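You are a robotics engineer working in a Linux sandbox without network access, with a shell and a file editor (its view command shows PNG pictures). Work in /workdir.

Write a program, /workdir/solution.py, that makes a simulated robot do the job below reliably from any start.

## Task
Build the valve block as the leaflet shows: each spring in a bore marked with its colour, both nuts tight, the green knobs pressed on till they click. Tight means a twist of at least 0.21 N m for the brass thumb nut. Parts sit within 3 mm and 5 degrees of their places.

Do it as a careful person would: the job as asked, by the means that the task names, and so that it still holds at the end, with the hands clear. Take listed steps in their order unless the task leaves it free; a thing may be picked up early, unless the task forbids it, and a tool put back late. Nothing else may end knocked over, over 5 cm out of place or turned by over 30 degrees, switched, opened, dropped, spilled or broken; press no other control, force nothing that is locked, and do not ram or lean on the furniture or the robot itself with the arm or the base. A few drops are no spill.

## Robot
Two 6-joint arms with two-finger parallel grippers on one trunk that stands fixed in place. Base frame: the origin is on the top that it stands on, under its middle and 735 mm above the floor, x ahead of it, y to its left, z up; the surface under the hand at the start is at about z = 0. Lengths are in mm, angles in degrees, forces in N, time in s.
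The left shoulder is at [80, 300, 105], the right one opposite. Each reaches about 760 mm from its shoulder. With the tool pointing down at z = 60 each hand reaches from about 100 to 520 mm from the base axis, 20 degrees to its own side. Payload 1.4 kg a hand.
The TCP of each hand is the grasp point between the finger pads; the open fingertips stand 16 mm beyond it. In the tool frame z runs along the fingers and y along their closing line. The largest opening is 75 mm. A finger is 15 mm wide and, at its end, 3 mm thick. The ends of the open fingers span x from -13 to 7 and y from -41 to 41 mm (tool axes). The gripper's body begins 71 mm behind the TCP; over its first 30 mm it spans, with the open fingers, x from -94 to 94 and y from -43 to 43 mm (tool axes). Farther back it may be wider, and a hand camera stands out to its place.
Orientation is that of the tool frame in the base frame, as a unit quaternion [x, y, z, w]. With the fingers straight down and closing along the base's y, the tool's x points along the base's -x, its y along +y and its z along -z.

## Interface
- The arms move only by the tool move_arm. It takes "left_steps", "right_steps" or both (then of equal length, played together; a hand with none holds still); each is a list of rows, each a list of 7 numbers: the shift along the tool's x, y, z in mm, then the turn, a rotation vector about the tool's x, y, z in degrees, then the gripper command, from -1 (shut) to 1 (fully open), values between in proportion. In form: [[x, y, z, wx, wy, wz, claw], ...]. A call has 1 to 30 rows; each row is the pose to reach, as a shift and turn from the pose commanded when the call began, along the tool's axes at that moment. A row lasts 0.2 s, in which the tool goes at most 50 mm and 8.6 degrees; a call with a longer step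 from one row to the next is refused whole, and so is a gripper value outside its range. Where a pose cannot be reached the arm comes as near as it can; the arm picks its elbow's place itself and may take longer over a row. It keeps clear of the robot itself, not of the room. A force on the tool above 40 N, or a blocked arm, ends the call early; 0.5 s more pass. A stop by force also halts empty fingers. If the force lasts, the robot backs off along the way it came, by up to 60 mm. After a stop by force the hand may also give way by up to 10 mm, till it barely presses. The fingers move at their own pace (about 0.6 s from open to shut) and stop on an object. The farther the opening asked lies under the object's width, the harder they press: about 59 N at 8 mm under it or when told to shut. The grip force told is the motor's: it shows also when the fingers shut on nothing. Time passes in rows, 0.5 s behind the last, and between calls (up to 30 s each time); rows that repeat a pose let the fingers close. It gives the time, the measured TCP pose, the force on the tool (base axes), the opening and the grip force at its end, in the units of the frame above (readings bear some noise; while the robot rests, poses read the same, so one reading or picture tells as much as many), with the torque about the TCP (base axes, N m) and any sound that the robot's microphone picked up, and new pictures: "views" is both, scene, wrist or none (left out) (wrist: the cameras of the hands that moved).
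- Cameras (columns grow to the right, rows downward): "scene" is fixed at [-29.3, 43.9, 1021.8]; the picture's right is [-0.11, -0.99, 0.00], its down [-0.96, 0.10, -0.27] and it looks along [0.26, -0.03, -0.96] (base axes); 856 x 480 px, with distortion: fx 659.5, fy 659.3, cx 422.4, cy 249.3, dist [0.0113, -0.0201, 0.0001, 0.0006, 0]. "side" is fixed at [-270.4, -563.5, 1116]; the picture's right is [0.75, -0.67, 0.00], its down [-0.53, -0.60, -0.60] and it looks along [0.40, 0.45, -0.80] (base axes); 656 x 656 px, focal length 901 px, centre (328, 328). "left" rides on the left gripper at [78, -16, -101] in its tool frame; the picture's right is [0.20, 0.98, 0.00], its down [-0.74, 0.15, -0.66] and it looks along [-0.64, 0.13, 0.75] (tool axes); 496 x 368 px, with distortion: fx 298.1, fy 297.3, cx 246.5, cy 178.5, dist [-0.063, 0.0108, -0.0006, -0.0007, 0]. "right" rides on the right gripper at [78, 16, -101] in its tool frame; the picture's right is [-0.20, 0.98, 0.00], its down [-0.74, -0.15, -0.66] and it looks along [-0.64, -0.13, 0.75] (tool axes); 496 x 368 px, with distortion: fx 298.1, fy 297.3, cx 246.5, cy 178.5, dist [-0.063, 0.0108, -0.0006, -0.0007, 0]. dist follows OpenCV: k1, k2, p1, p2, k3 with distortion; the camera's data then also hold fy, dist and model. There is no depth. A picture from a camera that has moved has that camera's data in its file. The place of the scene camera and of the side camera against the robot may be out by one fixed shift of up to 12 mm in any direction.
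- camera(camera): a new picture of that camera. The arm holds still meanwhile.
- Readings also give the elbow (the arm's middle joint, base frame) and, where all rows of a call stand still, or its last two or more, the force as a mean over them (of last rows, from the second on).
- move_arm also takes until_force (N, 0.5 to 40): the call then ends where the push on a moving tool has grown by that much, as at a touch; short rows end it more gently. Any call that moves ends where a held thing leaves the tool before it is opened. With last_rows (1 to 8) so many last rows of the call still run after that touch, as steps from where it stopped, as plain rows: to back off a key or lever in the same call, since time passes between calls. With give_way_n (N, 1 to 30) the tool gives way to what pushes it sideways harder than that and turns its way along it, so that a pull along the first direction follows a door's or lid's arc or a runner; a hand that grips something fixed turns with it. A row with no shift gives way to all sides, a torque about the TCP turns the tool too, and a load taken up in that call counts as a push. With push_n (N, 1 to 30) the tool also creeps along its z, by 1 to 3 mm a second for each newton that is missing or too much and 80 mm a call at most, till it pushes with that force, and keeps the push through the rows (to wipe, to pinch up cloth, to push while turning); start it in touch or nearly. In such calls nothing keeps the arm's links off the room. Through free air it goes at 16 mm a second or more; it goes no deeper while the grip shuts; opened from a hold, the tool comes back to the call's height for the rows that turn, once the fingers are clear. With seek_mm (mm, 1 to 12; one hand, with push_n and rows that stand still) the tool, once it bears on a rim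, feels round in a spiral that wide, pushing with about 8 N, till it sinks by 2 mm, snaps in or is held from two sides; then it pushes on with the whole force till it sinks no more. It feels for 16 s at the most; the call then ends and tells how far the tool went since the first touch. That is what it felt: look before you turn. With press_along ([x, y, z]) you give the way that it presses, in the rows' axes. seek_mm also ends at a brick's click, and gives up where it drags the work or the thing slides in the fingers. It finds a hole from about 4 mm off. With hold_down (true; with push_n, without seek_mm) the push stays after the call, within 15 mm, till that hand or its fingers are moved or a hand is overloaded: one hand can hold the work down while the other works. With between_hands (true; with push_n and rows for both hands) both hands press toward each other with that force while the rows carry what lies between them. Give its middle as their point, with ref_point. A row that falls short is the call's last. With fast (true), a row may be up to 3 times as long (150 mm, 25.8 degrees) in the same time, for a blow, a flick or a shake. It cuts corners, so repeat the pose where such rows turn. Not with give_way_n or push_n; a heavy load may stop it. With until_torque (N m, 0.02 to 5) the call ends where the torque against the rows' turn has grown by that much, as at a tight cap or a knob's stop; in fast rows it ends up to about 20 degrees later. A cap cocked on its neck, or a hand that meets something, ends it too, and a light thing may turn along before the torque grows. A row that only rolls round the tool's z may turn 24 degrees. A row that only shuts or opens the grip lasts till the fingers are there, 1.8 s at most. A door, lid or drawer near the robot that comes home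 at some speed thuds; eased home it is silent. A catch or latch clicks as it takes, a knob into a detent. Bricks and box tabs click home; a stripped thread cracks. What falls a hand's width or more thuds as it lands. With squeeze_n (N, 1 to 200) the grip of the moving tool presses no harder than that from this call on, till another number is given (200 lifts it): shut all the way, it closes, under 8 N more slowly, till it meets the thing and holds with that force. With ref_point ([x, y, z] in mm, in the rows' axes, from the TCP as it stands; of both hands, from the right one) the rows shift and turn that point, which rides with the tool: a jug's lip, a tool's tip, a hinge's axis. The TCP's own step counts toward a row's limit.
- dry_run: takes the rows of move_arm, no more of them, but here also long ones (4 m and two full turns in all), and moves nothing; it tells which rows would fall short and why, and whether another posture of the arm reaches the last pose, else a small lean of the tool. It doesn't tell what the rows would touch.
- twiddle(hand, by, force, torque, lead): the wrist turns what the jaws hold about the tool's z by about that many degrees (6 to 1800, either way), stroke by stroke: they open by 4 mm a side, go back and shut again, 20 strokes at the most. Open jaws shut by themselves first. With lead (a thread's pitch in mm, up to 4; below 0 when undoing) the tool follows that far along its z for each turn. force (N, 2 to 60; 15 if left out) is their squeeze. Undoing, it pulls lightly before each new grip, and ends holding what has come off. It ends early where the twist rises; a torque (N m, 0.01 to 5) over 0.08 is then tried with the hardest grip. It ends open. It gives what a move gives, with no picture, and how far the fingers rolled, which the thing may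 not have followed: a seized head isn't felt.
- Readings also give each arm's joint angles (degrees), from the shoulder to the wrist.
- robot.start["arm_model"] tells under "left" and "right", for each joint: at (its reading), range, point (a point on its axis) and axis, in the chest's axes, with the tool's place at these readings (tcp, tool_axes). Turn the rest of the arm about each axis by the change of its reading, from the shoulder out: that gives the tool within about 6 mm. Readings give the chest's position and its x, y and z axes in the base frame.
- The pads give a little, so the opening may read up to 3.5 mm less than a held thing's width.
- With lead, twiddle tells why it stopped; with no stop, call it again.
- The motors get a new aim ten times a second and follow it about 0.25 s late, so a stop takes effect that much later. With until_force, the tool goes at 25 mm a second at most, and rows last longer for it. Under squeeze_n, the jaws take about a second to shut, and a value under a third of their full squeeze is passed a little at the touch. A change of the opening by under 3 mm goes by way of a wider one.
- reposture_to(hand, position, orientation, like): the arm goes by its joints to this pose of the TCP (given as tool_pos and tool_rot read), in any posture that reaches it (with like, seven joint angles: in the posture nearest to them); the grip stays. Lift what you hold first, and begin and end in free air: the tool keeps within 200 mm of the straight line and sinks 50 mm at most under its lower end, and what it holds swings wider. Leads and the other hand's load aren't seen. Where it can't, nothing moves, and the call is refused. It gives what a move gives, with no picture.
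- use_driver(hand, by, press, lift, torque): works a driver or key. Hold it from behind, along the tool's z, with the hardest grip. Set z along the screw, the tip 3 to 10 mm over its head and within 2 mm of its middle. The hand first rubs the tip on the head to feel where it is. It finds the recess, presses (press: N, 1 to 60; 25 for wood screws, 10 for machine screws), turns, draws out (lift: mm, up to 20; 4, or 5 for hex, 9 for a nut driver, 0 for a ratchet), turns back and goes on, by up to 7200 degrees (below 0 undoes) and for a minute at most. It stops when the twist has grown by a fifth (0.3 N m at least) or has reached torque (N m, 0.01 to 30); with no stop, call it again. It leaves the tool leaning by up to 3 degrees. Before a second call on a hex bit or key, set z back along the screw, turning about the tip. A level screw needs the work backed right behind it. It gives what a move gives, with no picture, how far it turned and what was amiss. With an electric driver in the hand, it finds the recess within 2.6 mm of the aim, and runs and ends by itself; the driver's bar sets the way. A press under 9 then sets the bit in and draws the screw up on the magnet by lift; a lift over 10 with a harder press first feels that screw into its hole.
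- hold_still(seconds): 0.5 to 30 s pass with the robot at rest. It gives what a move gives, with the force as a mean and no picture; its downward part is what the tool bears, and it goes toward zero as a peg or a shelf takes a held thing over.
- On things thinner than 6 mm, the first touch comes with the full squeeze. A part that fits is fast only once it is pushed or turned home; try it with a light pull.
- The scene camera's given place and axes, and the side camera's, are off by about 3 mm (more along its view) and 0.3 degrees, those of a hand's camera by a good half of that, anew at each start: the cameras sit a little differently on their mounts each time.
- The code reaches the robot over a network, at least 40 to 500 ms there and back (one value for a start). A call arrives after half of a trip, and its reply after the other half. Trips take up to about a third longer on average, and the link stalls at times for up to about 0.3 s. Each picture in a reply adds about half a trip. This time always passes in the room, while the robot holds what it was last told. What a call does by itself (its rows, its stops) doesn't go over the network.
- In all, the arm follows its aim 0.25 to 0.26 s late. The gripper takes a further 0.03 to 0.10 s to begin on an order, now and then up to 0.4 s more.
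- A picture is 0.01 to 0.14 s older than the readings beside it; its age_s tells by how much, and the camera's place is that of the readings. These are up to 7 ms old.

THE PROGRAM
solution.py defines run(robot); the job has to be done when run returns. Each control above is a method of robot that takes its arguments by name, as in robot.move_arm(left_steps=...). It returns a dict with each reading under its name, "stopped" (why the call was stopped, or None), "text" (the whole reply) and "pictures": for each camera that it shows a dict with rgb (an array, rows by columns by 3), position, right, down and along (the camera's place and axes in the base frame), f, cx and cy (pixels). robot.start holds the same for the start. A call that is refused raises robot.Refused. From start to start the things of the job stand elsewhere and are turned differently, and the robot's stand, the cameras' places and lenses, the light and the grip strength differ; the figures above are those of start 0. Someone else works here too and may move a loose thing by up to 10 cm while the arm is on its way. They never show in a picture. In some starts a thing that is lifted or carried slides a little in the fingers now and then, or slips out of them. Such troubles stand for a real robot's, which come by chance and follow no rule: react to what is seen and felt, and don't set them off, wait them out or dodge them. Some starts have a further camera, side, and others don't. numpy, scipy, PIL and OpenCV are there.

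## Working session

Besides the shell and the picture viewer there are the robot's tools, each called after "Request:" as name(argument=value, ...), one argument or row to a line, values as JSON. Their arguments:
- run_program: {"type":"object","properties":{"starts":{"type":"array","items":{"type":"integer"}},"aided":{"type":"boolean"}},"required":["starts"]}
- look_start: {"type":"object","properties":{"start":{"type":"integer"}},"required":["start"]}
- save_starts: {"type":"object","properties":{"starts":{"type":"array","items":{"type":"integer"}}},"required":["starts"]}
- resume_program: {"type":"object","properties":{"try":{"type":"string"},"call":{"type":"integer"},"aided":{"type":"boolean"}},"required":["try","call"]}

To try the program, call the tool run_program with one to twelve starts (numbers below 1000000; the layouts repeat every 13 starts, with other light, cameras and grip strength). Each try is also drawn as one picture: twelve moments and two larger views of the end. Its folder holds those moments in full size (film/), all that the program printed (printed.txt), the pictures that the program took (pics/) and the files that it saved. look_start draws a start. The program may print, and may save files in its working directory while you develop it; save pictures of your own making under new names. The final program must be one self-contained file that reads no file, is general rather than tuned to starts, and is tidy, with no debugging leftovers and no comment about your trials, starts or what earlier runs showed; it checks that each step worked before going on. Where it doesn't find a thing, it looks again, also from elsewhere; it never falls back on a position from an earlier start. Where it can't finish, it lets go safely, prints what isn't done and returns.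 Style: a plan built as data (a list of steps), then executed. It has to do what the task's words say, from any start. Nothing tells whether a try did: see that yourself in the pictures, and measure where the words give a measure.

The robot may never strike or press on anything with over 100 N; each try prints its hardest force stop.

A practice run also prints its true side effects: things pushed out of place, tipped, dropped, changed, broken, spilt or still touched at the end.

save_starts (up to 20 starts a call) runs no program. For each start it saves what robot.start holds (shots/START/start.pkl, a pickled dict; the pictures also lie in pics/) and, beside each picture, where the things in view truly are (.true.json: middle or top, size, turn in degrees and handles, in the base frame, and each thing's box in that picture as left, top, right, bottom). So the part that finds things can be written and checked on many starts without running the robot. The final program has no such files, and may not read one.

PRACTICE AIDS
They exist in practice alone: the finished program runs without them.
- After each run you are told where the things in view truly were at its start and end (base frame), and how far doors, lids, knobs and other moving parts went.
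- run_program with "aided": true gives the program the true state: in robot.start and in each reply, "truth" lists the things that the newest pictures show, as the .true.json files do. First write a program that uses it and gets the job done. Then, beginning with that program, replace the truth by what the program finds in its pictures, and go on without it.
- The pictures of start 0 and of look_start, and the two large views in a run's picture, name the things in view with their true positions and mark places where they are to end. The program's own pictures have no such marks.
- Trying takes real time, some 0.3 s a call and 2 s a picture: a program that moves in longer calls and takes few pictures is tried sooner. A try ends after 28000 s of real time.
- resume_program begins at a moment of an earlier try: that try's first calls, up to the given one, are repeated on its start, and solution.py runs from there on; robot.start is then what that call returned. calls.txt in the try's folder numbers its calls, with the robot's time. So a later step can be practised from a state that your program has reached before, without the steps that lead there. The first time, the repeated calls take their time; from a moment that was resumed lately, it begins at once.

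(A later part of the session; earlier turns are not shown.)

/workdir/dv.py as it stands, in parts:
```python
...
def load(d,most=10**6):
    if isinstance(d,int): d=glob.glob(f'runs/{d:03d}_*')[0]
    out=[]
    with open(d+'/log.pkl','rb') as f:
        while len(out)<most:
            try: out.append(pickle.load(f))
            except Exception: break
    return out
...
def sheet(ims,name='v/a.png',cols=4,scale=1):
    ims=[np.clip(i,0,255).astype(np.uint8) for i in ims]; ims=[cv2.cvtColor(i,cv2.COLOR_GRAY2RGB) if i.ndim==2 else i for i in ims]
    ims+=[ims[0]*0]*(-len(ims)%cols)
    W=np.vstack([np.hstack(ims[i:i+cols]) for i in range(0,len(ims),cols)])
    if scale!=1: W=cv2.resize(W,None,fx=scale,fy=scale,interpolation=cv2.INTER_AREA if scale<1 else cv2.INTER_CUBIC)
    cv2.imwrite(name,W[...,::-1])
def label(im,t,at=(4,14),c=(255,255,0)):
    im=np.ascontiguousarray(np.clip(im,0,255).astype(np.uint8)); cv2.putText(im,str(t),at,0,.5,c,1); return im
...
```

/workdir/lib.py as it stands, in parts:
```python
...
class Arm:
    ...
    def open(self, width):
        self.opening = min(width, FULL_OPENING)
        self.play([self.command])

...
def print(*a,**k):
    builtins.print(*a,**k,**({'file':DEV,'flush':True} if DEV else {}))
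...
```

```bash
cd /workdir; ls runs/043_start104/pics | head -8; ls runs/043_start104/pics | wc -l; cat runs/043_start104/pics/$(ls runs/043_start104/pics | grep json | tail -1); grep -n -B75 "would not go in" runs/041_start95/dev.txt | head -90 | cut -c1-170
```

```text
000_left.json
000_left.png
000_right.json
000_right.png
000_scene.json
000_scene.png
000_side.json
000_side.png
596
{"position": [116.8, 56.9, 214.0], "right": [-0.3639, 0.9298, 0.0554], "down": [0.5476, 0.1655, 0.8202], "along": [0.7535, 0.3289, -0.5694], "f": 298.1, "cx": 246.5, "cy": 178.5, "fy": 297.3, "dist": [-0.063, 0.0108, -0.0006, -0.0007, 0], "model": "radial", "age_s": 0.031}40-  peck [  0.15   0.05 -22.  ] [  0.13   0.3  -21.43] [0.3, -0.8, 0.3]
41-  body 1.0 258 [ 0.49 -0.15  0.24] [-0.11  0.01  0.16]
42-  height liner 1.0 24 [-0.09  0.11  0.17]
43-Step(action='put in', kind='liner', x=np.float64(19.0)) call 99 t 353.3 298.5
44-  pick liner left merit 0.91 score 0.94 [430.  66.   0.] tilt 0 yaw -110 gape 43 call 99
45-  sight liner 0.94 93 [ 1.89 -0.04  0.16] [-0.06  0.02  0.  ]
46-  reached [ 0.66  1.18 -2.88]
47-  width 23.9 44.7 [-0.45 -0.23 -1.2 ]
48-  grip 0.92 78 [ 0.33 -0.05 -0.18] [ 0.01 -0.27  0.  ] w 23.9 | slid 0.92 77 [ 0.5  -0.13 -0.81] -0.6
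49-  grip 0.76 65 [ 0.03 -0.02  0.22] [ 0.   -0.04  0.  ] w 23.9 | slid 0.74 64 [-0.5   0.08  1.5 ] 0.3
50-  body 1.0 239 [ 0.31 -0.06 -0.03] [-0.08  0.04  0.11]
51-  grip 0.75 64 [ 0.03 -0.01  0.  ] [0.   0.05 0.  ] w 23.9 | slid 0.79 67 [-0.3   0.06  0.95] 0.4
52-  body 1.0 238 [ 0.33 -0.31  0.09] [-0.14  0.02  0.12]
53-  over miss [ 0.01 -0.43  2.26] -0.15
54-  peck [ 0.  0. -8.] [-0.77 -0.23 -5.96] [0.5, -1.1, 0.8]
55-  peck [ -0.77  -0.23 -22.  ] [ -1.02  -0.39 -20.47] [1.1, -1.2, -0.5]
56-  body 1.0 251 [-0.02 -0.25 -0.02] [-0.04  0.04 -0.01]
57-  height liner 1.0 24 [0.17 0.06 0.08]
58-Step(action='put in', kind='liner', x=np.float64(57.0)) call 110 t 382.9 298.5
59-  pick liner left merit 0.63 score 0.92 [146. 260.   0.] tilt 25 yaw 0 gape 43 call 110
60-  sight liner 0.83 45 [-1.12 -0.19  0.12] [ 0.   -0.01  0.  ]
61-  reached [ 2.03 -1.03 -0.28]
62-  width 23.7 45.1 [ 0.45 -0.43  0.79]
63-  grip 0.47 20 [0.5  0.06 0.06] [ 0.02 -0.07  0.  ] w 23.7 | slid 0.4 27 [ 4.31 -0.05  0.23] 4.6
64-  grip 0.58 25 [ 0.04 -0.01 -0.02] [-0. -0. -0.] w 23.8 | slid 0.58 42 [ 5.26 -0.04  1.45] 7.3
65-  body 1.0 153 [-0.02 -0.16  0.09] [-0.04  0.04  0.03]
66-  grip 0.55 40 [ 0.02 -0.   -0.03] [-0.  0. -0.] w 23.8 | slid 0.52 39 [1.52 0.   0.34] 2.1
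67-  body 1.0 149 [ 1.01  0.27 -0.01] [-0.03  0.04  0.16]
68-  over miss [0.32 0.27 0.84] 0.28
69-  peck [ 0.  0. -8.] [-1.13  0.68 -1.  ] [-0.5, -1.2, 4.4]
70-  grip 0.5 36 [ 0.01  0.01 -0.02] [ 0.   -0.01  0.  ] w 23.8 | slid 0.51 38 [0.73 0.04 0.54] 1.2
71-  body 1.0 148 [ 0.08 -0.35  0.09] [-0.03  0.02  0.05]
72-  over miss [-0.47 -0.2   0.33] -0.1
73-  peck [ 0.  0. -8.] [-2.07  1.49 -0.18] [0.6, -3.9, 2.2]
74-  over miss [-0.42 -0.5   2.27] -0.17
75-  peck [ 1.2  0.  -8. ] [-1.33  1.8  -0.37] [0.0, -2.0, 3.6]
76-  over miss [1.16 0.34 0.21] 0.12
77-  peck [-1.2  0.  -8. ] [-1.95  0.79 -0.29] [-0.6, 0.9, 2.5]
78-  grip 0.49 35 [-0. -0. -0.] [-0.   -0.01 -0.  ] w 23.8 | slid 0.57 43 [1.07 0.02 0.89] 2.0
79-  body 1.0 153 [ 0.33 -0.31  0.16] [-0.04  0.03  0.  ]
80-  over miss [ 0.22 -0.46 -0.9 ] 0.08
81-  peck [ 0.  1. -8.] [-1.41  1.43 -0.67] [0.3, -1.2, 4.0]
82-  grip 0.53 38 [ 0.04 -0.    0.01] [-0.   -0.01 -0.  ] w 23.8 | slid 0.53 39 [ 0.52 -0.01  0.05] 0.6
83-  body 1.0 149 [ 0.65  0.11 -0.07] [-0.04  0.04  0.05]
84-  over miss [ 0.16 -0.47 -0.06] 0.2
85-  peck [ 0. -1. -8.] [-0.15 -0.2  -0.04] [1.2, -2.2, 3.2]
86-  over miss [ 0.08 -0.07  0.15] -0.05
87-  peck [ 0.  0. -8.] [-1.09  0.88 -0.64] [-0.5, -1.0, 4.4]
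88-  over miss [ 0.48  0.24 -0.71] -0.07
89-  peck [ 0.  0. -8.] [-2.31  0.27 -1.19] [-0.7, 0.0, 2.8]
90-  grip 0.51 37 [0.07 0.02 0.  ] [ 0.01 -0.01  0.  ] w 23.8 | slid 0.56 41 [0.48 0.05 0.46] 0.8
91-  body 1.0 149 [-0.01 -0.4   0.11] [-0.06  0.04  0.02]
92-  over miss [-0.25  0.13  2.54] -0.11
93-  peck [ 2.3  0.  -8. ] [0.55 1.24 0.09] [-0.6, -3.4, 3.5]
94-  grip 0.53 38 [-0.08 -0.   -0.04] [-0.   -0.01 -0.  ] w 23.8 | slid 0.55 41 [0.77 0.   0.12] 1.1
95-  body 1.0 150 [ 0.72  0.06 -0.13] [-0.04  0.03  0.16]
96-  over miss [0.61 0.5  0.12] 0.32
97-  peck [-2.3  0.  -8. ] [-2.14 -0.33 -1.12] [-0.7, -1.4, 5.5]
98-  over miss [-0.36 -0.67  2.62] -0.36
99-  peck [ 1.2  1.2 -8. ] [ 0.58  1.84 -0.37] [-0.2, -0.1, 2.3]
100-  over miss [0.06 1.03 0.53] 0.02
101-  peck [-1.2 -1.2 -8. ] [-1.2   0.1  -0.34] [-0.2, -0.5, 2.3]
102-  grip 0.49 35 [-0.07 -0.   -0.03] [-0.   -0.03 -0.  ] w 23.8 | slid 0.5 40 [ 5.92 -0.01  0.17] 7.5
103-  body 1.0 150 [-0.65 -0.86  0.04] [-0.08  0.03 -0.1 ]
104-  over miss [-1.03 -0.98  2.32] -0.21
105-  peck [ 1.2 -1.2 -8. ] [-1.84  0.02 -0.68] [1.7, -2.4, 3.6]
106-  grip 0.53 38 [ 0.03 -0.    0.02] [-0.   -0.02 -0.  ] w 23.8 | slid 0.56 42 [0.96 0.03 0.71] 1.6
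107-  body 1.0 149 [ 0.97  0.26 -0.03] [-0.05  0.04  0.19]
108-  over miss [ 1.22  0.03 -2.95] 0.28
109-  peck [-1.2  1.2 -8. ] [-2.29  1.54 -0.62] [-1.1, 0.4, 0.9]
110-  over miss [ 0.19 -0.26  1.13] -0.14
111-  peck [ 3.4  0.  -8. ] [ 3.33  1.1  -0.17] [0.5, 0.0, 2.4]
112-  over miss [ 0.99 -0.61 -0.42] 0.23
113-  peck [-3.4  0.  -8. ] [-4.67 -0.38 -6.9 ] [0.3, -2.0, -0.2]
114-  peck [ -4.67  -0.38 -22.  ] [ -4.87   0.04 -12.48] [-2.0, -0.3, 6.1]
115:put in the liner: the liner would not go in
116:## TROUBLE call 204 liner 57.0: the liner would not go in
```

```bash
cd /workdir && cmp solution.py old/final_043.py && echo same && python3 lint.py; wc solution.py; ls; cat dv.py | head -80
```

```text
same
unused top []
unused local liner_crown {'eye'}
unused local gasket_outline {'eye'}
unused local cover_crown {'eye'}
long lines [] lines 2484
[]
['print("%s the %s: %s" % (step.action, step.kind, trouble))', 'print("While standing clear:", trouble)', 'print("The valve block is built.")', 'print("Stopped: %s. Not done: %s." % (trouble, left))']
channels {'light': 12, 'red': 6, 'green': 2, 'blue': 3, 'brass': 8, 'redness': 2, 'greenness': 5, 'blueness': 2, 'brassness': 8, 'warmth': 5, 'sheen': 5, 'wood': 4, 'cork': 3, 'orange': 2, 'steel': 3, 'ringed': 2}
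  2484  15903 124509 solution.py
bound.pkl
build.py
close.pkl
dv.py
e.py
ed.py
exp
lib.py
lint.py
o0.txt
o1.txt
old
pics
pv.py
runs
shots
solution.py
src
start0
sv
t1.py
t10.py
t11.py
t12.py
t13.py
t14.py
t15.py
t16.py
t17.py
t18.py
t19.py
t2.py
t20.py
t21.py
t22.py
t23.py
t24.py
t25.py
t26.py
t27.py
t3.py
t33.py
t34.py
t35.py
t36.py
t37.py
t38.py
t39.py
t4.py
t40.py
t41.py
t42.py
t43.py
t44.py
t5.py
t6.py
t7.py
t8.py
t9.py
v
from lib import *
import pickle,glob,os
from scipy.optimize import least_squares
np.set_printoptions(precision=2,suppress=True,linewidth=170)
def load(d,most=10**6):
    if isinstance(d,int): d=glob.glob(f'runs/{d:03d}_*')[0]
    out=[]
    with open(d+'/log.pkl','rb') as f:
        while len(out)<most:
            try: out.append(pickle.load(f))
            except Exception: break
    return out
class Fake:
    def __init__(s,start): s.start=start
def views_of(L):
    arms={h:Arm(Fake(L[0][2]),h) for h in HANDS}; V=[]
    for n,(name,kw,r) in enumerate(L):
        if 'left_tool_pos' in r:
            for a in arms.values(): a.take_readings(r)
        for h in HANDS:
            if n and h in r.get('pictures',{}):
                v=arms[h].view(r['pictures'][h]); v.n=n; v.width=arms[h].width; V.append(v)
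    return arms,V
def sheet(ims,name='v/a.png',cols=4,scale=1):
    ims=[np.clip(i,0,255).astype(np.uint8) for i in ims]; ims=[cv2.cvtColor(i,cv2.COLOR_GRAY2RGB) if i.ndim==2 else i for i in ims]
    ims+=[ims[0]*0]*(-len(ims)%cols)
    W=np.vstack([np.hstack(ims[i:i+cols]) for i in range(0,len(ims),cols)])
    if scale!=1: W=cv2.resize(W,None,fx=scale,fy=scale,interpolation=cv2.INTER_AREA if scale<1 else cv2.INTER_CUBIC)
    cv2.imwrite(name,W[...,::-1])
def label(im,t,at=(4,14),c=(255,255,0)):
    im=np.ascontiguousarray(np.clip(im,0,255).astype(np.uint8)); cv2.putText(im,str(t),at,0,.5,c,1); return im
def draw_outline(image, view, outline, F, colour=(255, 255, 0), zoom=1):
    shape = outline(apply(inv(F),view.pose[:3,3])) if callable(outline) else outline
    for part in shape.parts:
        for u in view.project(apply(F, part[0])):
            if np.abs(u).max() < 3000:
                cv2.circle(image, tuple(int(a) for a in (u + 0.5) * zoom), 1 if zoom > 1 else 0, colour, -1)
def ortho(V,x0,x1,y0,y1,z=0,res=1.0,how='median'):
    xs=np.arange(x1,x0,-res); ys=np.arange(y1,y0,-res); P=np.stack(list(np.meshgrid(xs,ys,indexing='ij'))+[np.full((len(xs),len(ys)),z)],-1)
    best=np.full(P.shape[:2],-1.); out=np.zeros(P.shape[:2]+(3,),np.float32)
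    for v in V:
        uv=v.project(P); ok=v.sees(uv); sc=unit(v.pose[:3,3]-P)[...,2]*ok-(~ok)*5
        m=sc>best; out[m]=sample(v.rgb,uv[m]); best[m]=sc[m]
    return out
def replay(d,nsurvey=None):
    """calibrated scout from a log"""
    L=load(d); arms,V=views_of(L); b=Bench(arms); sc=Scout(b)
    tags=pickle.load(open(d+'/tags.pkl','rb')) if os.path.exists(d+'/tags.pkl') else []
    sc.views=[v for v in V if (not tags or v.n<tags[0][0])][:nsurvey]
    for v in sc.views: sc.note_body(v)
    sc.adjust(); sc.adjust()
    for v in V:
        replace_view(v); v.free=gripper_mask(v,v.arm.mount,v.width)
    return L,sc,V,tags
def crop(v,p,half=50,zoom=3,im=None):
    u=v.project(np.asarray(p,float)); M=np.array([[zoom,0,(half-u[0])*zoom],[0,zoom,(half-u[1])*zoom]])
    return cv2.warpAffine(v.rgb if im is None else im,M,(int(2*half*zoom),)*2,flags=cv2.INTER_CUBIC)
def closeups():
    D=pickle.load(open('close.pkl','rb'))
    for s,k,P,v in D: v.rgb=v.rgb.astype(np.float32); v.free=v.free.astype(np.float32)
    return D
def residuals(v,o,F,reach=3):
    out=[]
    for part in o.parts:
        at,uv,n,w=match_edges(v,Outline([part]),inv(v.pose)@F,reach); m=w>.5
        if m.sum()<2: out.append(np.nan); continue
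        P=apply(F,at[m]); out.append(np.median(((uv[m]-v.project(P))*n[m]).sum(1)*np.linalg.norm(P-v.pose[:3,3],axis=1)/298))
    return out
def track(d,first=0,last=999):
    """per call: commanded minus read joints (deg)"""
    L=load(d); cmd={h:read_pose(L[0][2],h) for h in HANDS}; arms={h:Arm(Fake(L[0][2]),h) for h in HANDS}; prev={h:arms[h].read for h in HANDS}
    for n,(name,kw,r) in enumerate(L):
        if name=='reposture_to': cmd[kw['hand']]=frame(Rotation.from_quat(kw['orientation']).as_matrix(),kw['position'])
        if name!='move_arm': continue
        for h in HANDS:
            if h+'_steps' in kw:
                s=np.array(kw[h+'_steps'][-1]); cmd[h]=cmd[h]@frame(rot(np.radians(s[3:6])),s[:3]); arms[h].take_readings(r)
                q=inverse(h,cmd[h])
                if first<=n<=last: print(n,h[0],len(kw[h+'_steps']),'t%.1f'%r['time'],'moved',np.degrees(arms[h].read-prev[h]),'lag',np.degrees(q-arms[h].read),'w',r[h+'_width'],r['stopped'] or '')
                prev[h]=arms[h].read
```

```bash
cd /workdir && ls -d */ && ls -d tries/* 2>/dev/null | tail -20
```

```text
exp/
old/
pics/
runs/
shots/
src/
start0/
sv/
v/
```

```bash
cd /workdir && ls runs | tail -16; ls runs/043_start104; ls runs/043_start104/film; cat runs/043_start104/printed.txt | tail -30
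```

```text
041_start97
041_start98
041_start99
042_start93
043_start104
043_start105
043_start106
043_start107
043_start108
043_start109
043_start110
043_start111
043_start112
043_start113
043_start114
043_start116
calls.txt
film
film.png
pics
printed.txt
solution.py
00_0s.png
01_43s.png
02_96s.png
03_181s.png
04_344s.png
05_536s.png
06_783s.png
07_966s.png
08_1203s.png
09_1569s.png
10_1931s.png
11_2328s.png
put in the spool: the spool slipped out of the right hand
lay on the gasket: the gasket slipped out of the left hand
The valve block is built.
```

```bash
cd /workdir && python3 - <<'E'
import glob,cv2,numpy as np
ds=sorted(glob.glob('runs/043_start*'))
for d in ds:
    f=sorted(glob.glob(d+'/film/*.png'))[-1]
    print(d,f,cv2.imread(f).shape, len(glob.glob(d+'/pics/*.png')))
E
```

```text
runs/043_start104 runs/043_start104/film/11_2328s.png (400, 640, 3) 298
runs/043_start105 runs/043_start105/film/11_1738s.png (400, 640, 3) 192
runs/043_start106 runs/043_start106/film/11_1502s.png (400, 640, 3) 175
runs/043_start107 runs/043_start107/film/11_2157s.png (400, 640, 3) 243
runs/043_start108 runs/043_start108/film/11_2207s.png (400, 640, 3) 299
runs/043_start109 runs/043_start109/film/11_1561s.png (400, 640, 3) 181
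runs/043_start110 runs/043_start110/film/11_1533s.png (400, 640, 3) 189
runs/043_start111 runs/043_start111/film/11_1383s.png (400, 640, 3) 174
runs/043_start112 runs/043_start112/film/11_1607s.png (400, 640, 3) 182
runs/043_start113 runs/043_start113/film/11_2011s.png (400, 640, 3) 241
runs/043_start114 runs/043_start114/film/11_1370s.png (400, 640, 3) 171
runs/043_start116 runs/043_start116/film/11_1551s.png (400, 640, 3) 172
```

View /workdir/runs/043_start104/film.png

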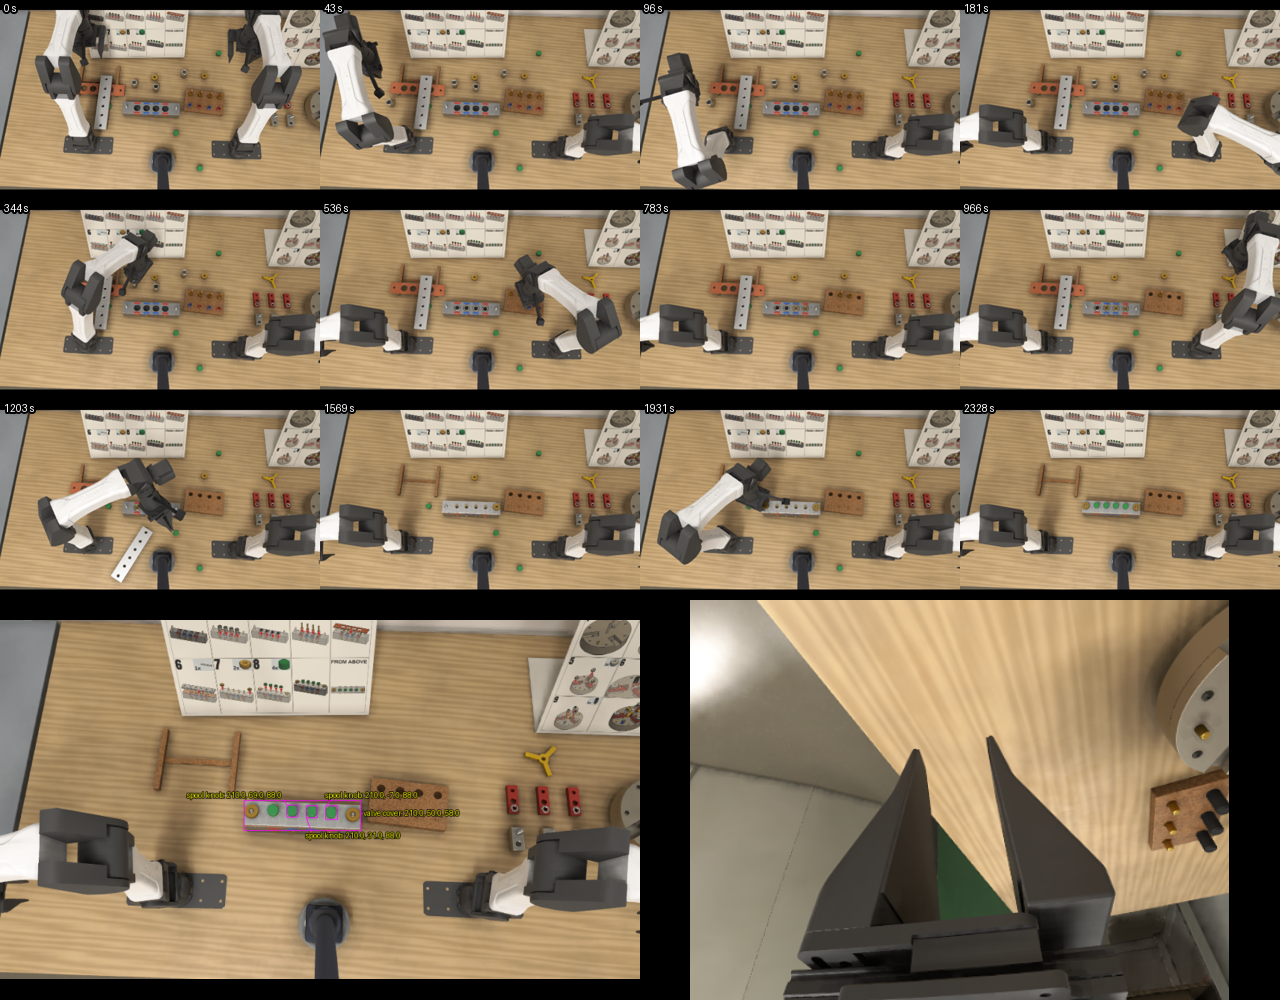

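```bash
cd /workdir && ls runs/043_start104/pics | head -8; cat runs/043_start104/pics/$(ls runs/043_start104/pics | grep json | sed -n 30p); echo; head -30 runs/043_start104/calls.txt | cut -c1-200; python3 - <<'E'
from dv import *
ims=[]
for d in sorted(glob.glob('runs/043_start*')):
    f=sorted(glob.glob(d+'/film/*.png'))[-1]
    ims.append(label(cv2.imread(f)[...,::-1],d[-3:]))
sheet(ims,'v/a.png',cols=3,scale=1)
E
```

```text
000_left.json
000_left.png
000_right.json
000_right.png
000_scene.json
000_scene.png
000_side.json
000_side.png
{"position": [287.3, -548.5, 385.5], "right": [-0.0333, -0.9948, -0.0962], "down": [-0.9955, 0.0244, 0.0916], "along": [-0.0888, 0.0988, -0.9912], "f": 298.1, "cx": 246.5, "cy": 178.5, "fy": 297.3, "dist": [-0.063, 0.0108, -0.0006, -0.0007, 0], "model": "radial", "age_s": 0.044}
1 5.4 s move_arm
2 10.9 s move_arm
3 16.2 s move_arm
4 18.8 s move_arm
5 21.6 s move_arm
6 24.2 s move_arm
7 27.2 s move_arm
8 29.8 s move_arm
9 32.3 s move_arm
10 37.3 s move_arm
11 40.1 s move_arm
12 42.9 s move_arm
13 45.7 s move_arm
14 52.0 s move_arm
15 53.8 s move_arm
16 57.5 s move_arm
17 61.0 s move_arm
18 64.7 s move_arm
19 68.5 s move_arm
20 71.4 s move_arm
21 74.2 s move_arm
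22 77.2 s move_arm
23 80.3 s move_arm
24 83.7 s move_arm
25 89.8 s move_arm
26 95.8 s move_arm
27 97.6 s move_arm
28 100.5 s move_arm
29 103.3 s move_arm
30 108.8 s move_arm
```

View /workdir/v/a.png

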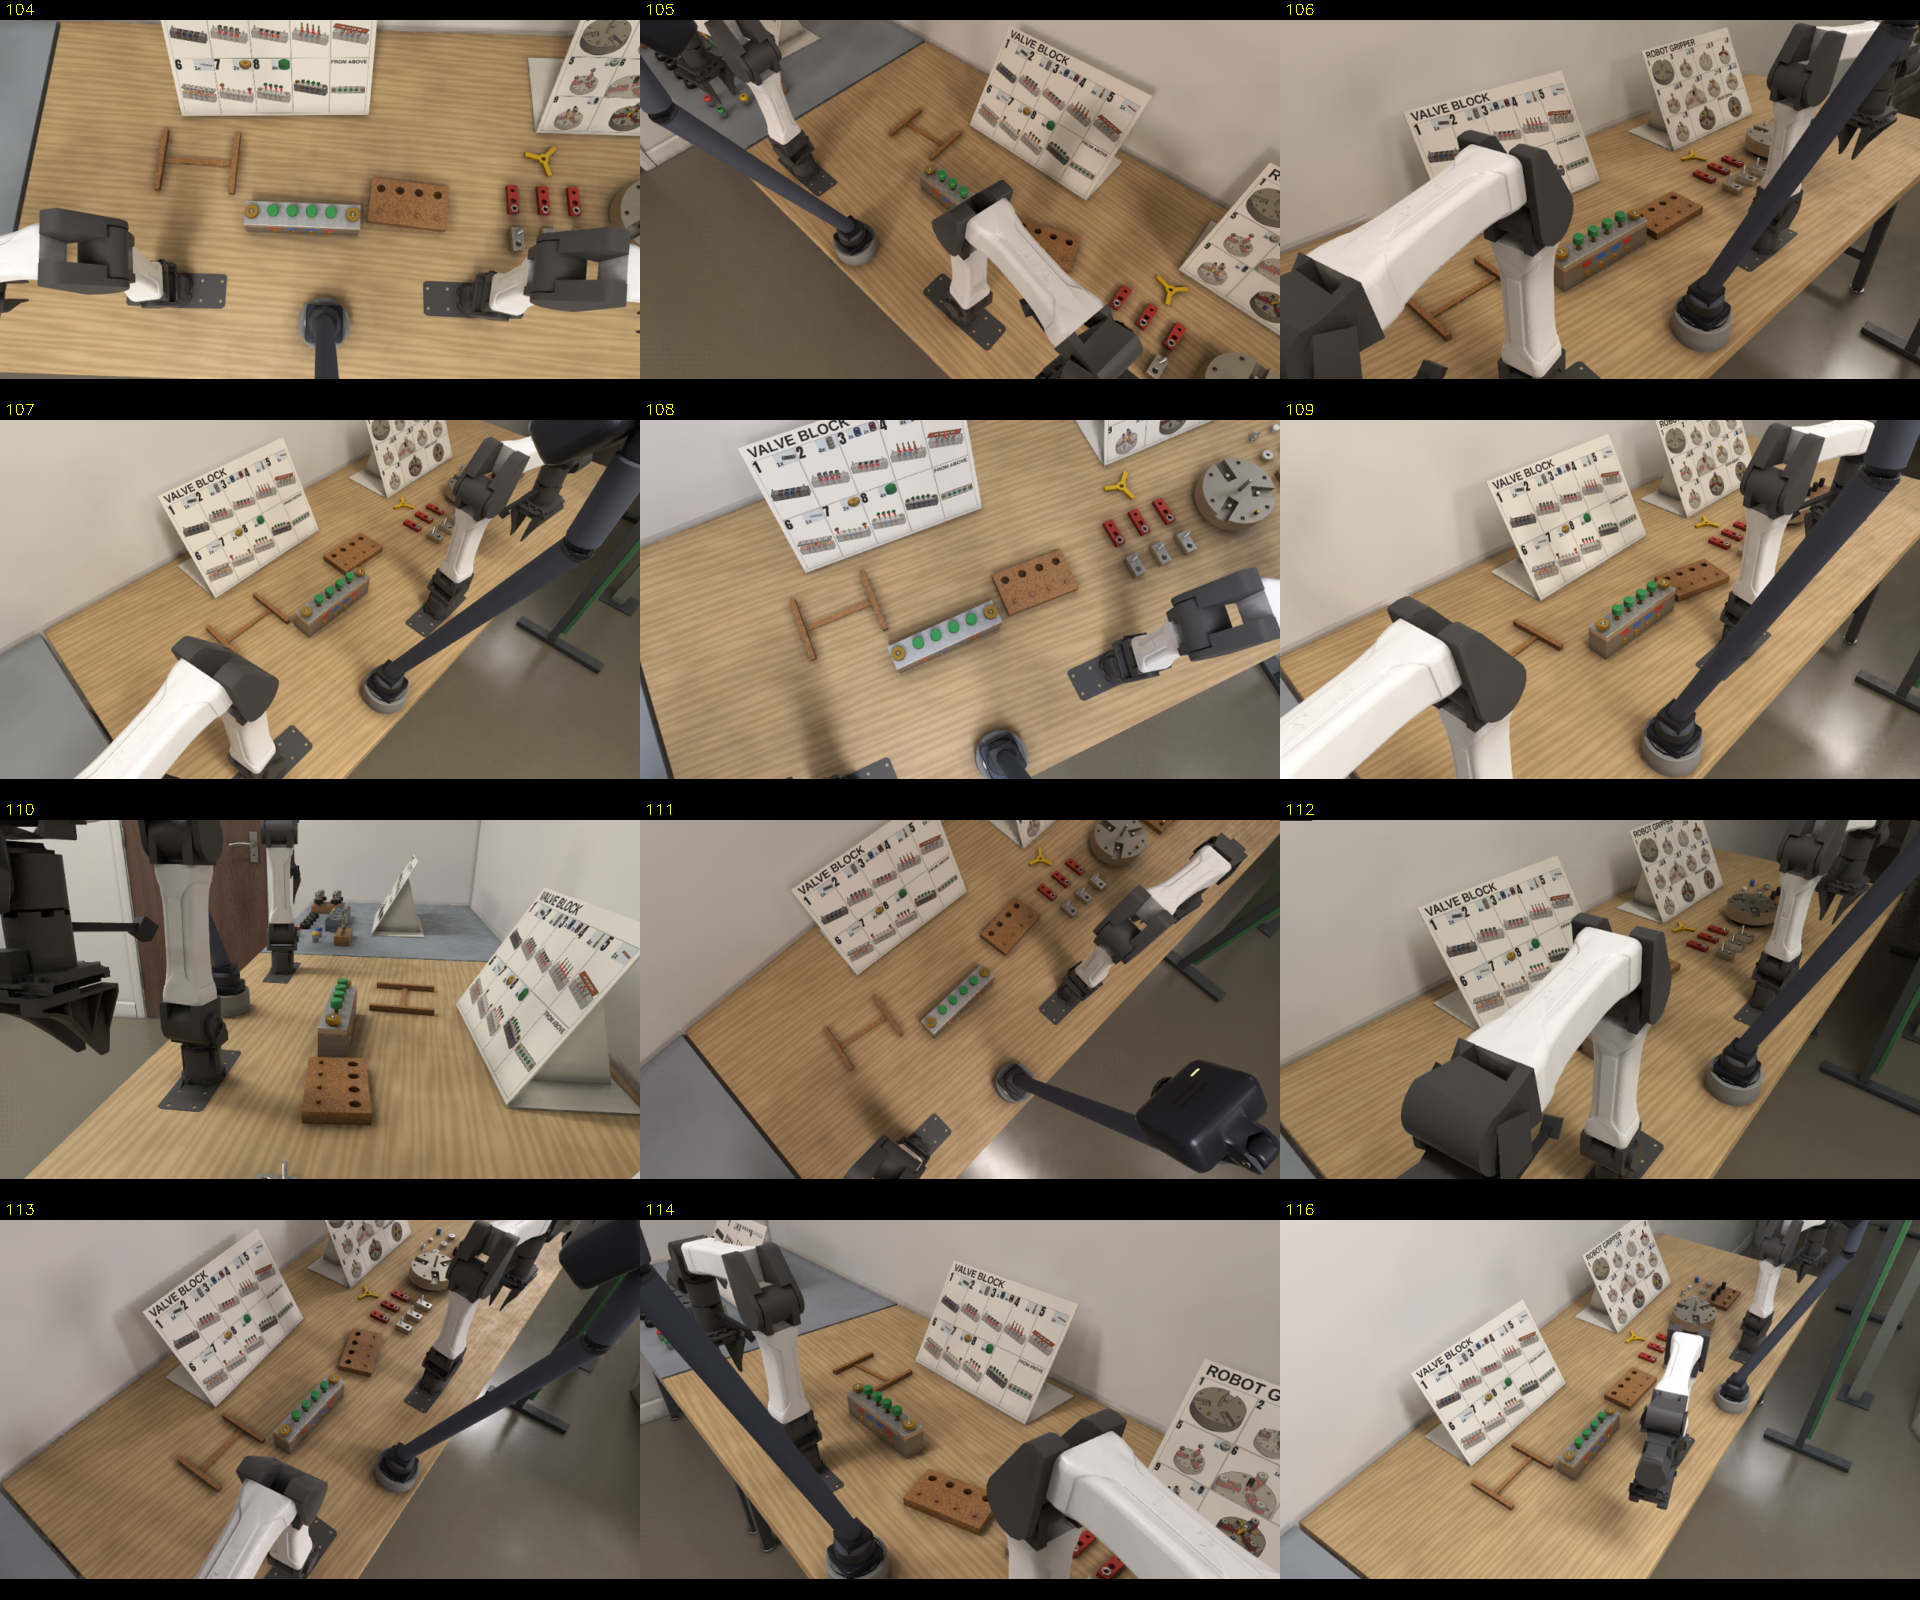

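```bash
cd /workdir && sed -n 1,200p src/m_job.py
```

```text
# ---------------------------------------------------------------- the job

Step = collections.namedtuple("Step", "action kind x")
ATTEMPTS = 8


def make_plan(colours):
    """The leaflet's order; x is the place along the body."""
    return ([Step("put in", "liner", x) for x in BORES]
            + [Step("put in", colour + " spring", x) for x, colour in zip(BORES, colours)]
            + [Step("put in", "spool", x) for x in BORES]
            + [Step("lay on", "gasket", 0.0), Step("lay on", "cover", 0.0)]
            + [Step("screw on", "nut", x) for x in STUDS]
            + [Step("press on", "knob", x) for x in BORES])


class Job:
    """Carries the plan out, and tries a step again, after a new look at the bench, where it didn't work."""

    def __init__(self, robot):
        self.robot = robot  #dev
        self.faults = (Trouble, robot.Refused, ArithmeticError, LookupError, TypeError, ValueError, cv2.error)
        self.bench = Bench({hand: Arm(robot, hand) for hand in HANDS})
        self.scout = Scout(self.bench)
        self.handler = Handler(self.scout)
        self.planner = self.handler.planner
        self.actions = {"put in": self.assemble, "lay on": self.assemble, "press on": self.assemble, "screw on": self.screw_on}
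        self.to_do = []

    def execute(self, plan):
        self.to_do = list(plan)
        while self.to_do:
            self.attempt(self.to_do[0])
            self.to_do.pop(0)
            save_state(self)  #dev

    def attempt(self, step):
        look_again = False
        for attempt in range(ATTEMPTS):
            try:
                if attempt:
                    self.free_hands(step.x)
                if look_again:
                    self.scout.survey_again(7.0 * (attempt % 3))
                    report(self)  #dev
                    self.check_seat(KINDS[step.kind], step.x)
                print(step, "call", self.robot.n, "t", self.bench.arms["left"].reply["time"], self.bench.arms["right"].reply["time"])  #dev
                return self.actions[step.action](KINDS[step.kind], step.x)
            except self.faults as trouble:
                isinstance(trouble, Trouble) or traceback.print_exc(file=DEV)  #dev
                print("%s the %s: %s" % (step.action, step.kind, trouble))
                look_again = not isinstance(trouble, Hitch)
                note("TROUBLE call %d %s %s: %s" % (self.robot.n, step.kind, step.x, trouble))  #dev
        raise Trouble("could not %s the %s" % (step.action, step.kind))

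    def check_seat(self, kind, x):
        """Takes a missing part for fitted if it shows in its seat."""
        if self.scout.misses(kind) and not self.bench.fitted(kind.name, x):
            part = Part(kind, None)
            part.fit(self.bench.body, x, kind.home)
            self.bench.parts += [part] * self.handler.is_seated(part)

    def assemble(self, kind, x):
        view = None
        if not self.bench.fitted(kind.name, x):
            view = self.handler.fit_in(self.fetch(kind, x), x)
        self.confirm(self.bench.fitted(kind.name, x)[0], view)

    def screw_on(self, kind, x):
        self.assemble(kind, x)
        nut = self.bench.fitted(kind.name, x)[0]
        if self.measure(nut, self.handler.tighten(nut)) > 2.5:
            raise Trouble("the nut binds before it is down")

    def fetch(self, kind, x):
        """Picks up the handiest part of a kind; gives the arm that holds it."""
        self.scout.forget_doubtful()
        needed = sum(step.kind == kind.name for step in self.to_do)
        parts = sorted(self.bench.loose(kind.name), key=lambda part: -part.score)[:needed]
        if not parts:
            raise Trouble("no %s is to be seen" % kind.name)
        if not kind.steps:
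            self.uncover(parts[0])
        part = max(parts, key=lambda part: (part.moved, (self.planner.direct(part, x).merit + 0.05) * part.score ** 2))
        for least_merit in (0.05, 0.02, 0.0, 0.0, 0.0, 0.0):
            if part.moved:
                self.scout.examine(part)
            pick = self.planner.direct(part, x)
            if pick.merit > least_merit:
                self.handler.pick_up(part, pick)
                pick.arm.heard = ""
                return pick.arm
            self.move_aside(part, x)
        raise Trouble("no hand can bring the %s to its place" % kind.name)

    def uncover(self, plate):
        """Looks closely at a plate, and takes the other plate off it if that lies on top."""
        self.scout.examine(plate)
        for other in self.bench.loose("cover"):
            if other is not plate and distances(other.skin(), plate.solids()).min() < 15:
                self.scout.examine(other)
                if other.lies_on(plate):
                    self.move_aside(other, 0.0)
                    self.scout.examine(other)
                    self.scout.examine(plate)

    def move_aside(self, part, x):
        """Brings a part nearer to being handy: into the open, or upright, or from its head onto its side."""
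        relay = self.planner.relay(part, x)
        if relay is None:
            return self.handler.drag(part)
        pick, place = relay
        note("relay %s %s %s -> %s %s call %d" % (part.kind.name, part.middle, part.pose[:3, 2], place[:3, 3], place[:3, 2], self.robot.n))  #dev
        self.handler.pick_up(part, pick)
        self.handler.set_down(pick.arm, place)

    def measure(self, part, view):
        """How far a fitted part stands proud of its seat, by that picture or else by new ones."""
        if part.kind.name.endswith("spring"):
            view = view or self.scout.close_looks(self.bench.body.pose[:3, 3])[0]
            return 38.0 if self.handler.spring_shows(part, view, LINER_TOP + 2, 4.5) > 0.4 else 0.0
        height = view and self.handler.height_of(part, [view])
        if height is None or height > 2.5:
            height = self.handler.height_of(part, self.scout.close_looks(apply(part.pose, (0, 0, part.kind.height))))
        if height is None:
            part.seat = None
            raise Trouble("the %s is not in its place" % part.kind.name)
        return height

    def confirm(self, part, view):
        height = self.measure(part, view)
        if height > 2.5 and part.kind.name != "nut":
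            note("press %s %.1f" % (part.kind.name, height))  #dev
            if self.measure(part, self.handler.press(part, height)) > 2.5:
                raise Trouble("the %s does not go all the way down" % part.kind.name)

    def free_hands(self, x=None):
        """Sets down what a hand still holds."""
        for arm in self.bench.arms.values():
            if arm.held:
                places = (self.planner.free_place(arm, arm.held, arm.grip, *wish) for wish in ((x,), (None,), (None, 0.0)))
                place = next((place for place in places if place is not None), None)
                if place is None:
                    raise Trouble("there is no place to set the %s down" % arm.held.kind.name)
                self.handler.set_down(arm, place)
            elif arm.opening < arm.width - 3:
                arm.open(arm.width + 8)

    def stand_clear(self):
        for act in [self.free_hands] + [functools.partial(self.scout.park, arm) for arm in self.bench.arms.values()]:
            try:
                act()
            except self.faults as trouble:
                print("While standing clear:", trouble)


def run(robot):
    robot = Logged(robot)  #dev
    job = Job(robot)
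    try:
        job.scout.survey()
        report(job)  #dev
        job.to_do = make_plan(job.bench.body.colours); save_state(job)  #dev
        job.execute(make_plan(job.bench.body.colours))
        print("The valve block is built.")
    except job.faults as trouble:
        left = ", ".join("%s the %s" % (step.action, step.kind) for step in job.to_do) or "the whole job"
        print("Stopped: %s. Not done: %s." % (trouble, left))
    job.stand_clear()
    summary(job)  #dev
```

```bash
cd /workdir && python3 - <<'E'
import json,glob
for s in range(13):
    for f in sorted(glob.glob(f'shots/{s}/pics/*.true.json')):
        T=json.load(open(f))
        L=T if isinstance(T,list) else T.get('things',T)
        b=[t for t in L if 'body' in t.get('name','')]
        if b: print(s,b[0]); break
    else: print(s,None)
E
```

```text
0 None
1 None
2 None
3 None
4 None
5 None
6 None
7 None
8 None
9 None
10 None
11 None
12 None
```

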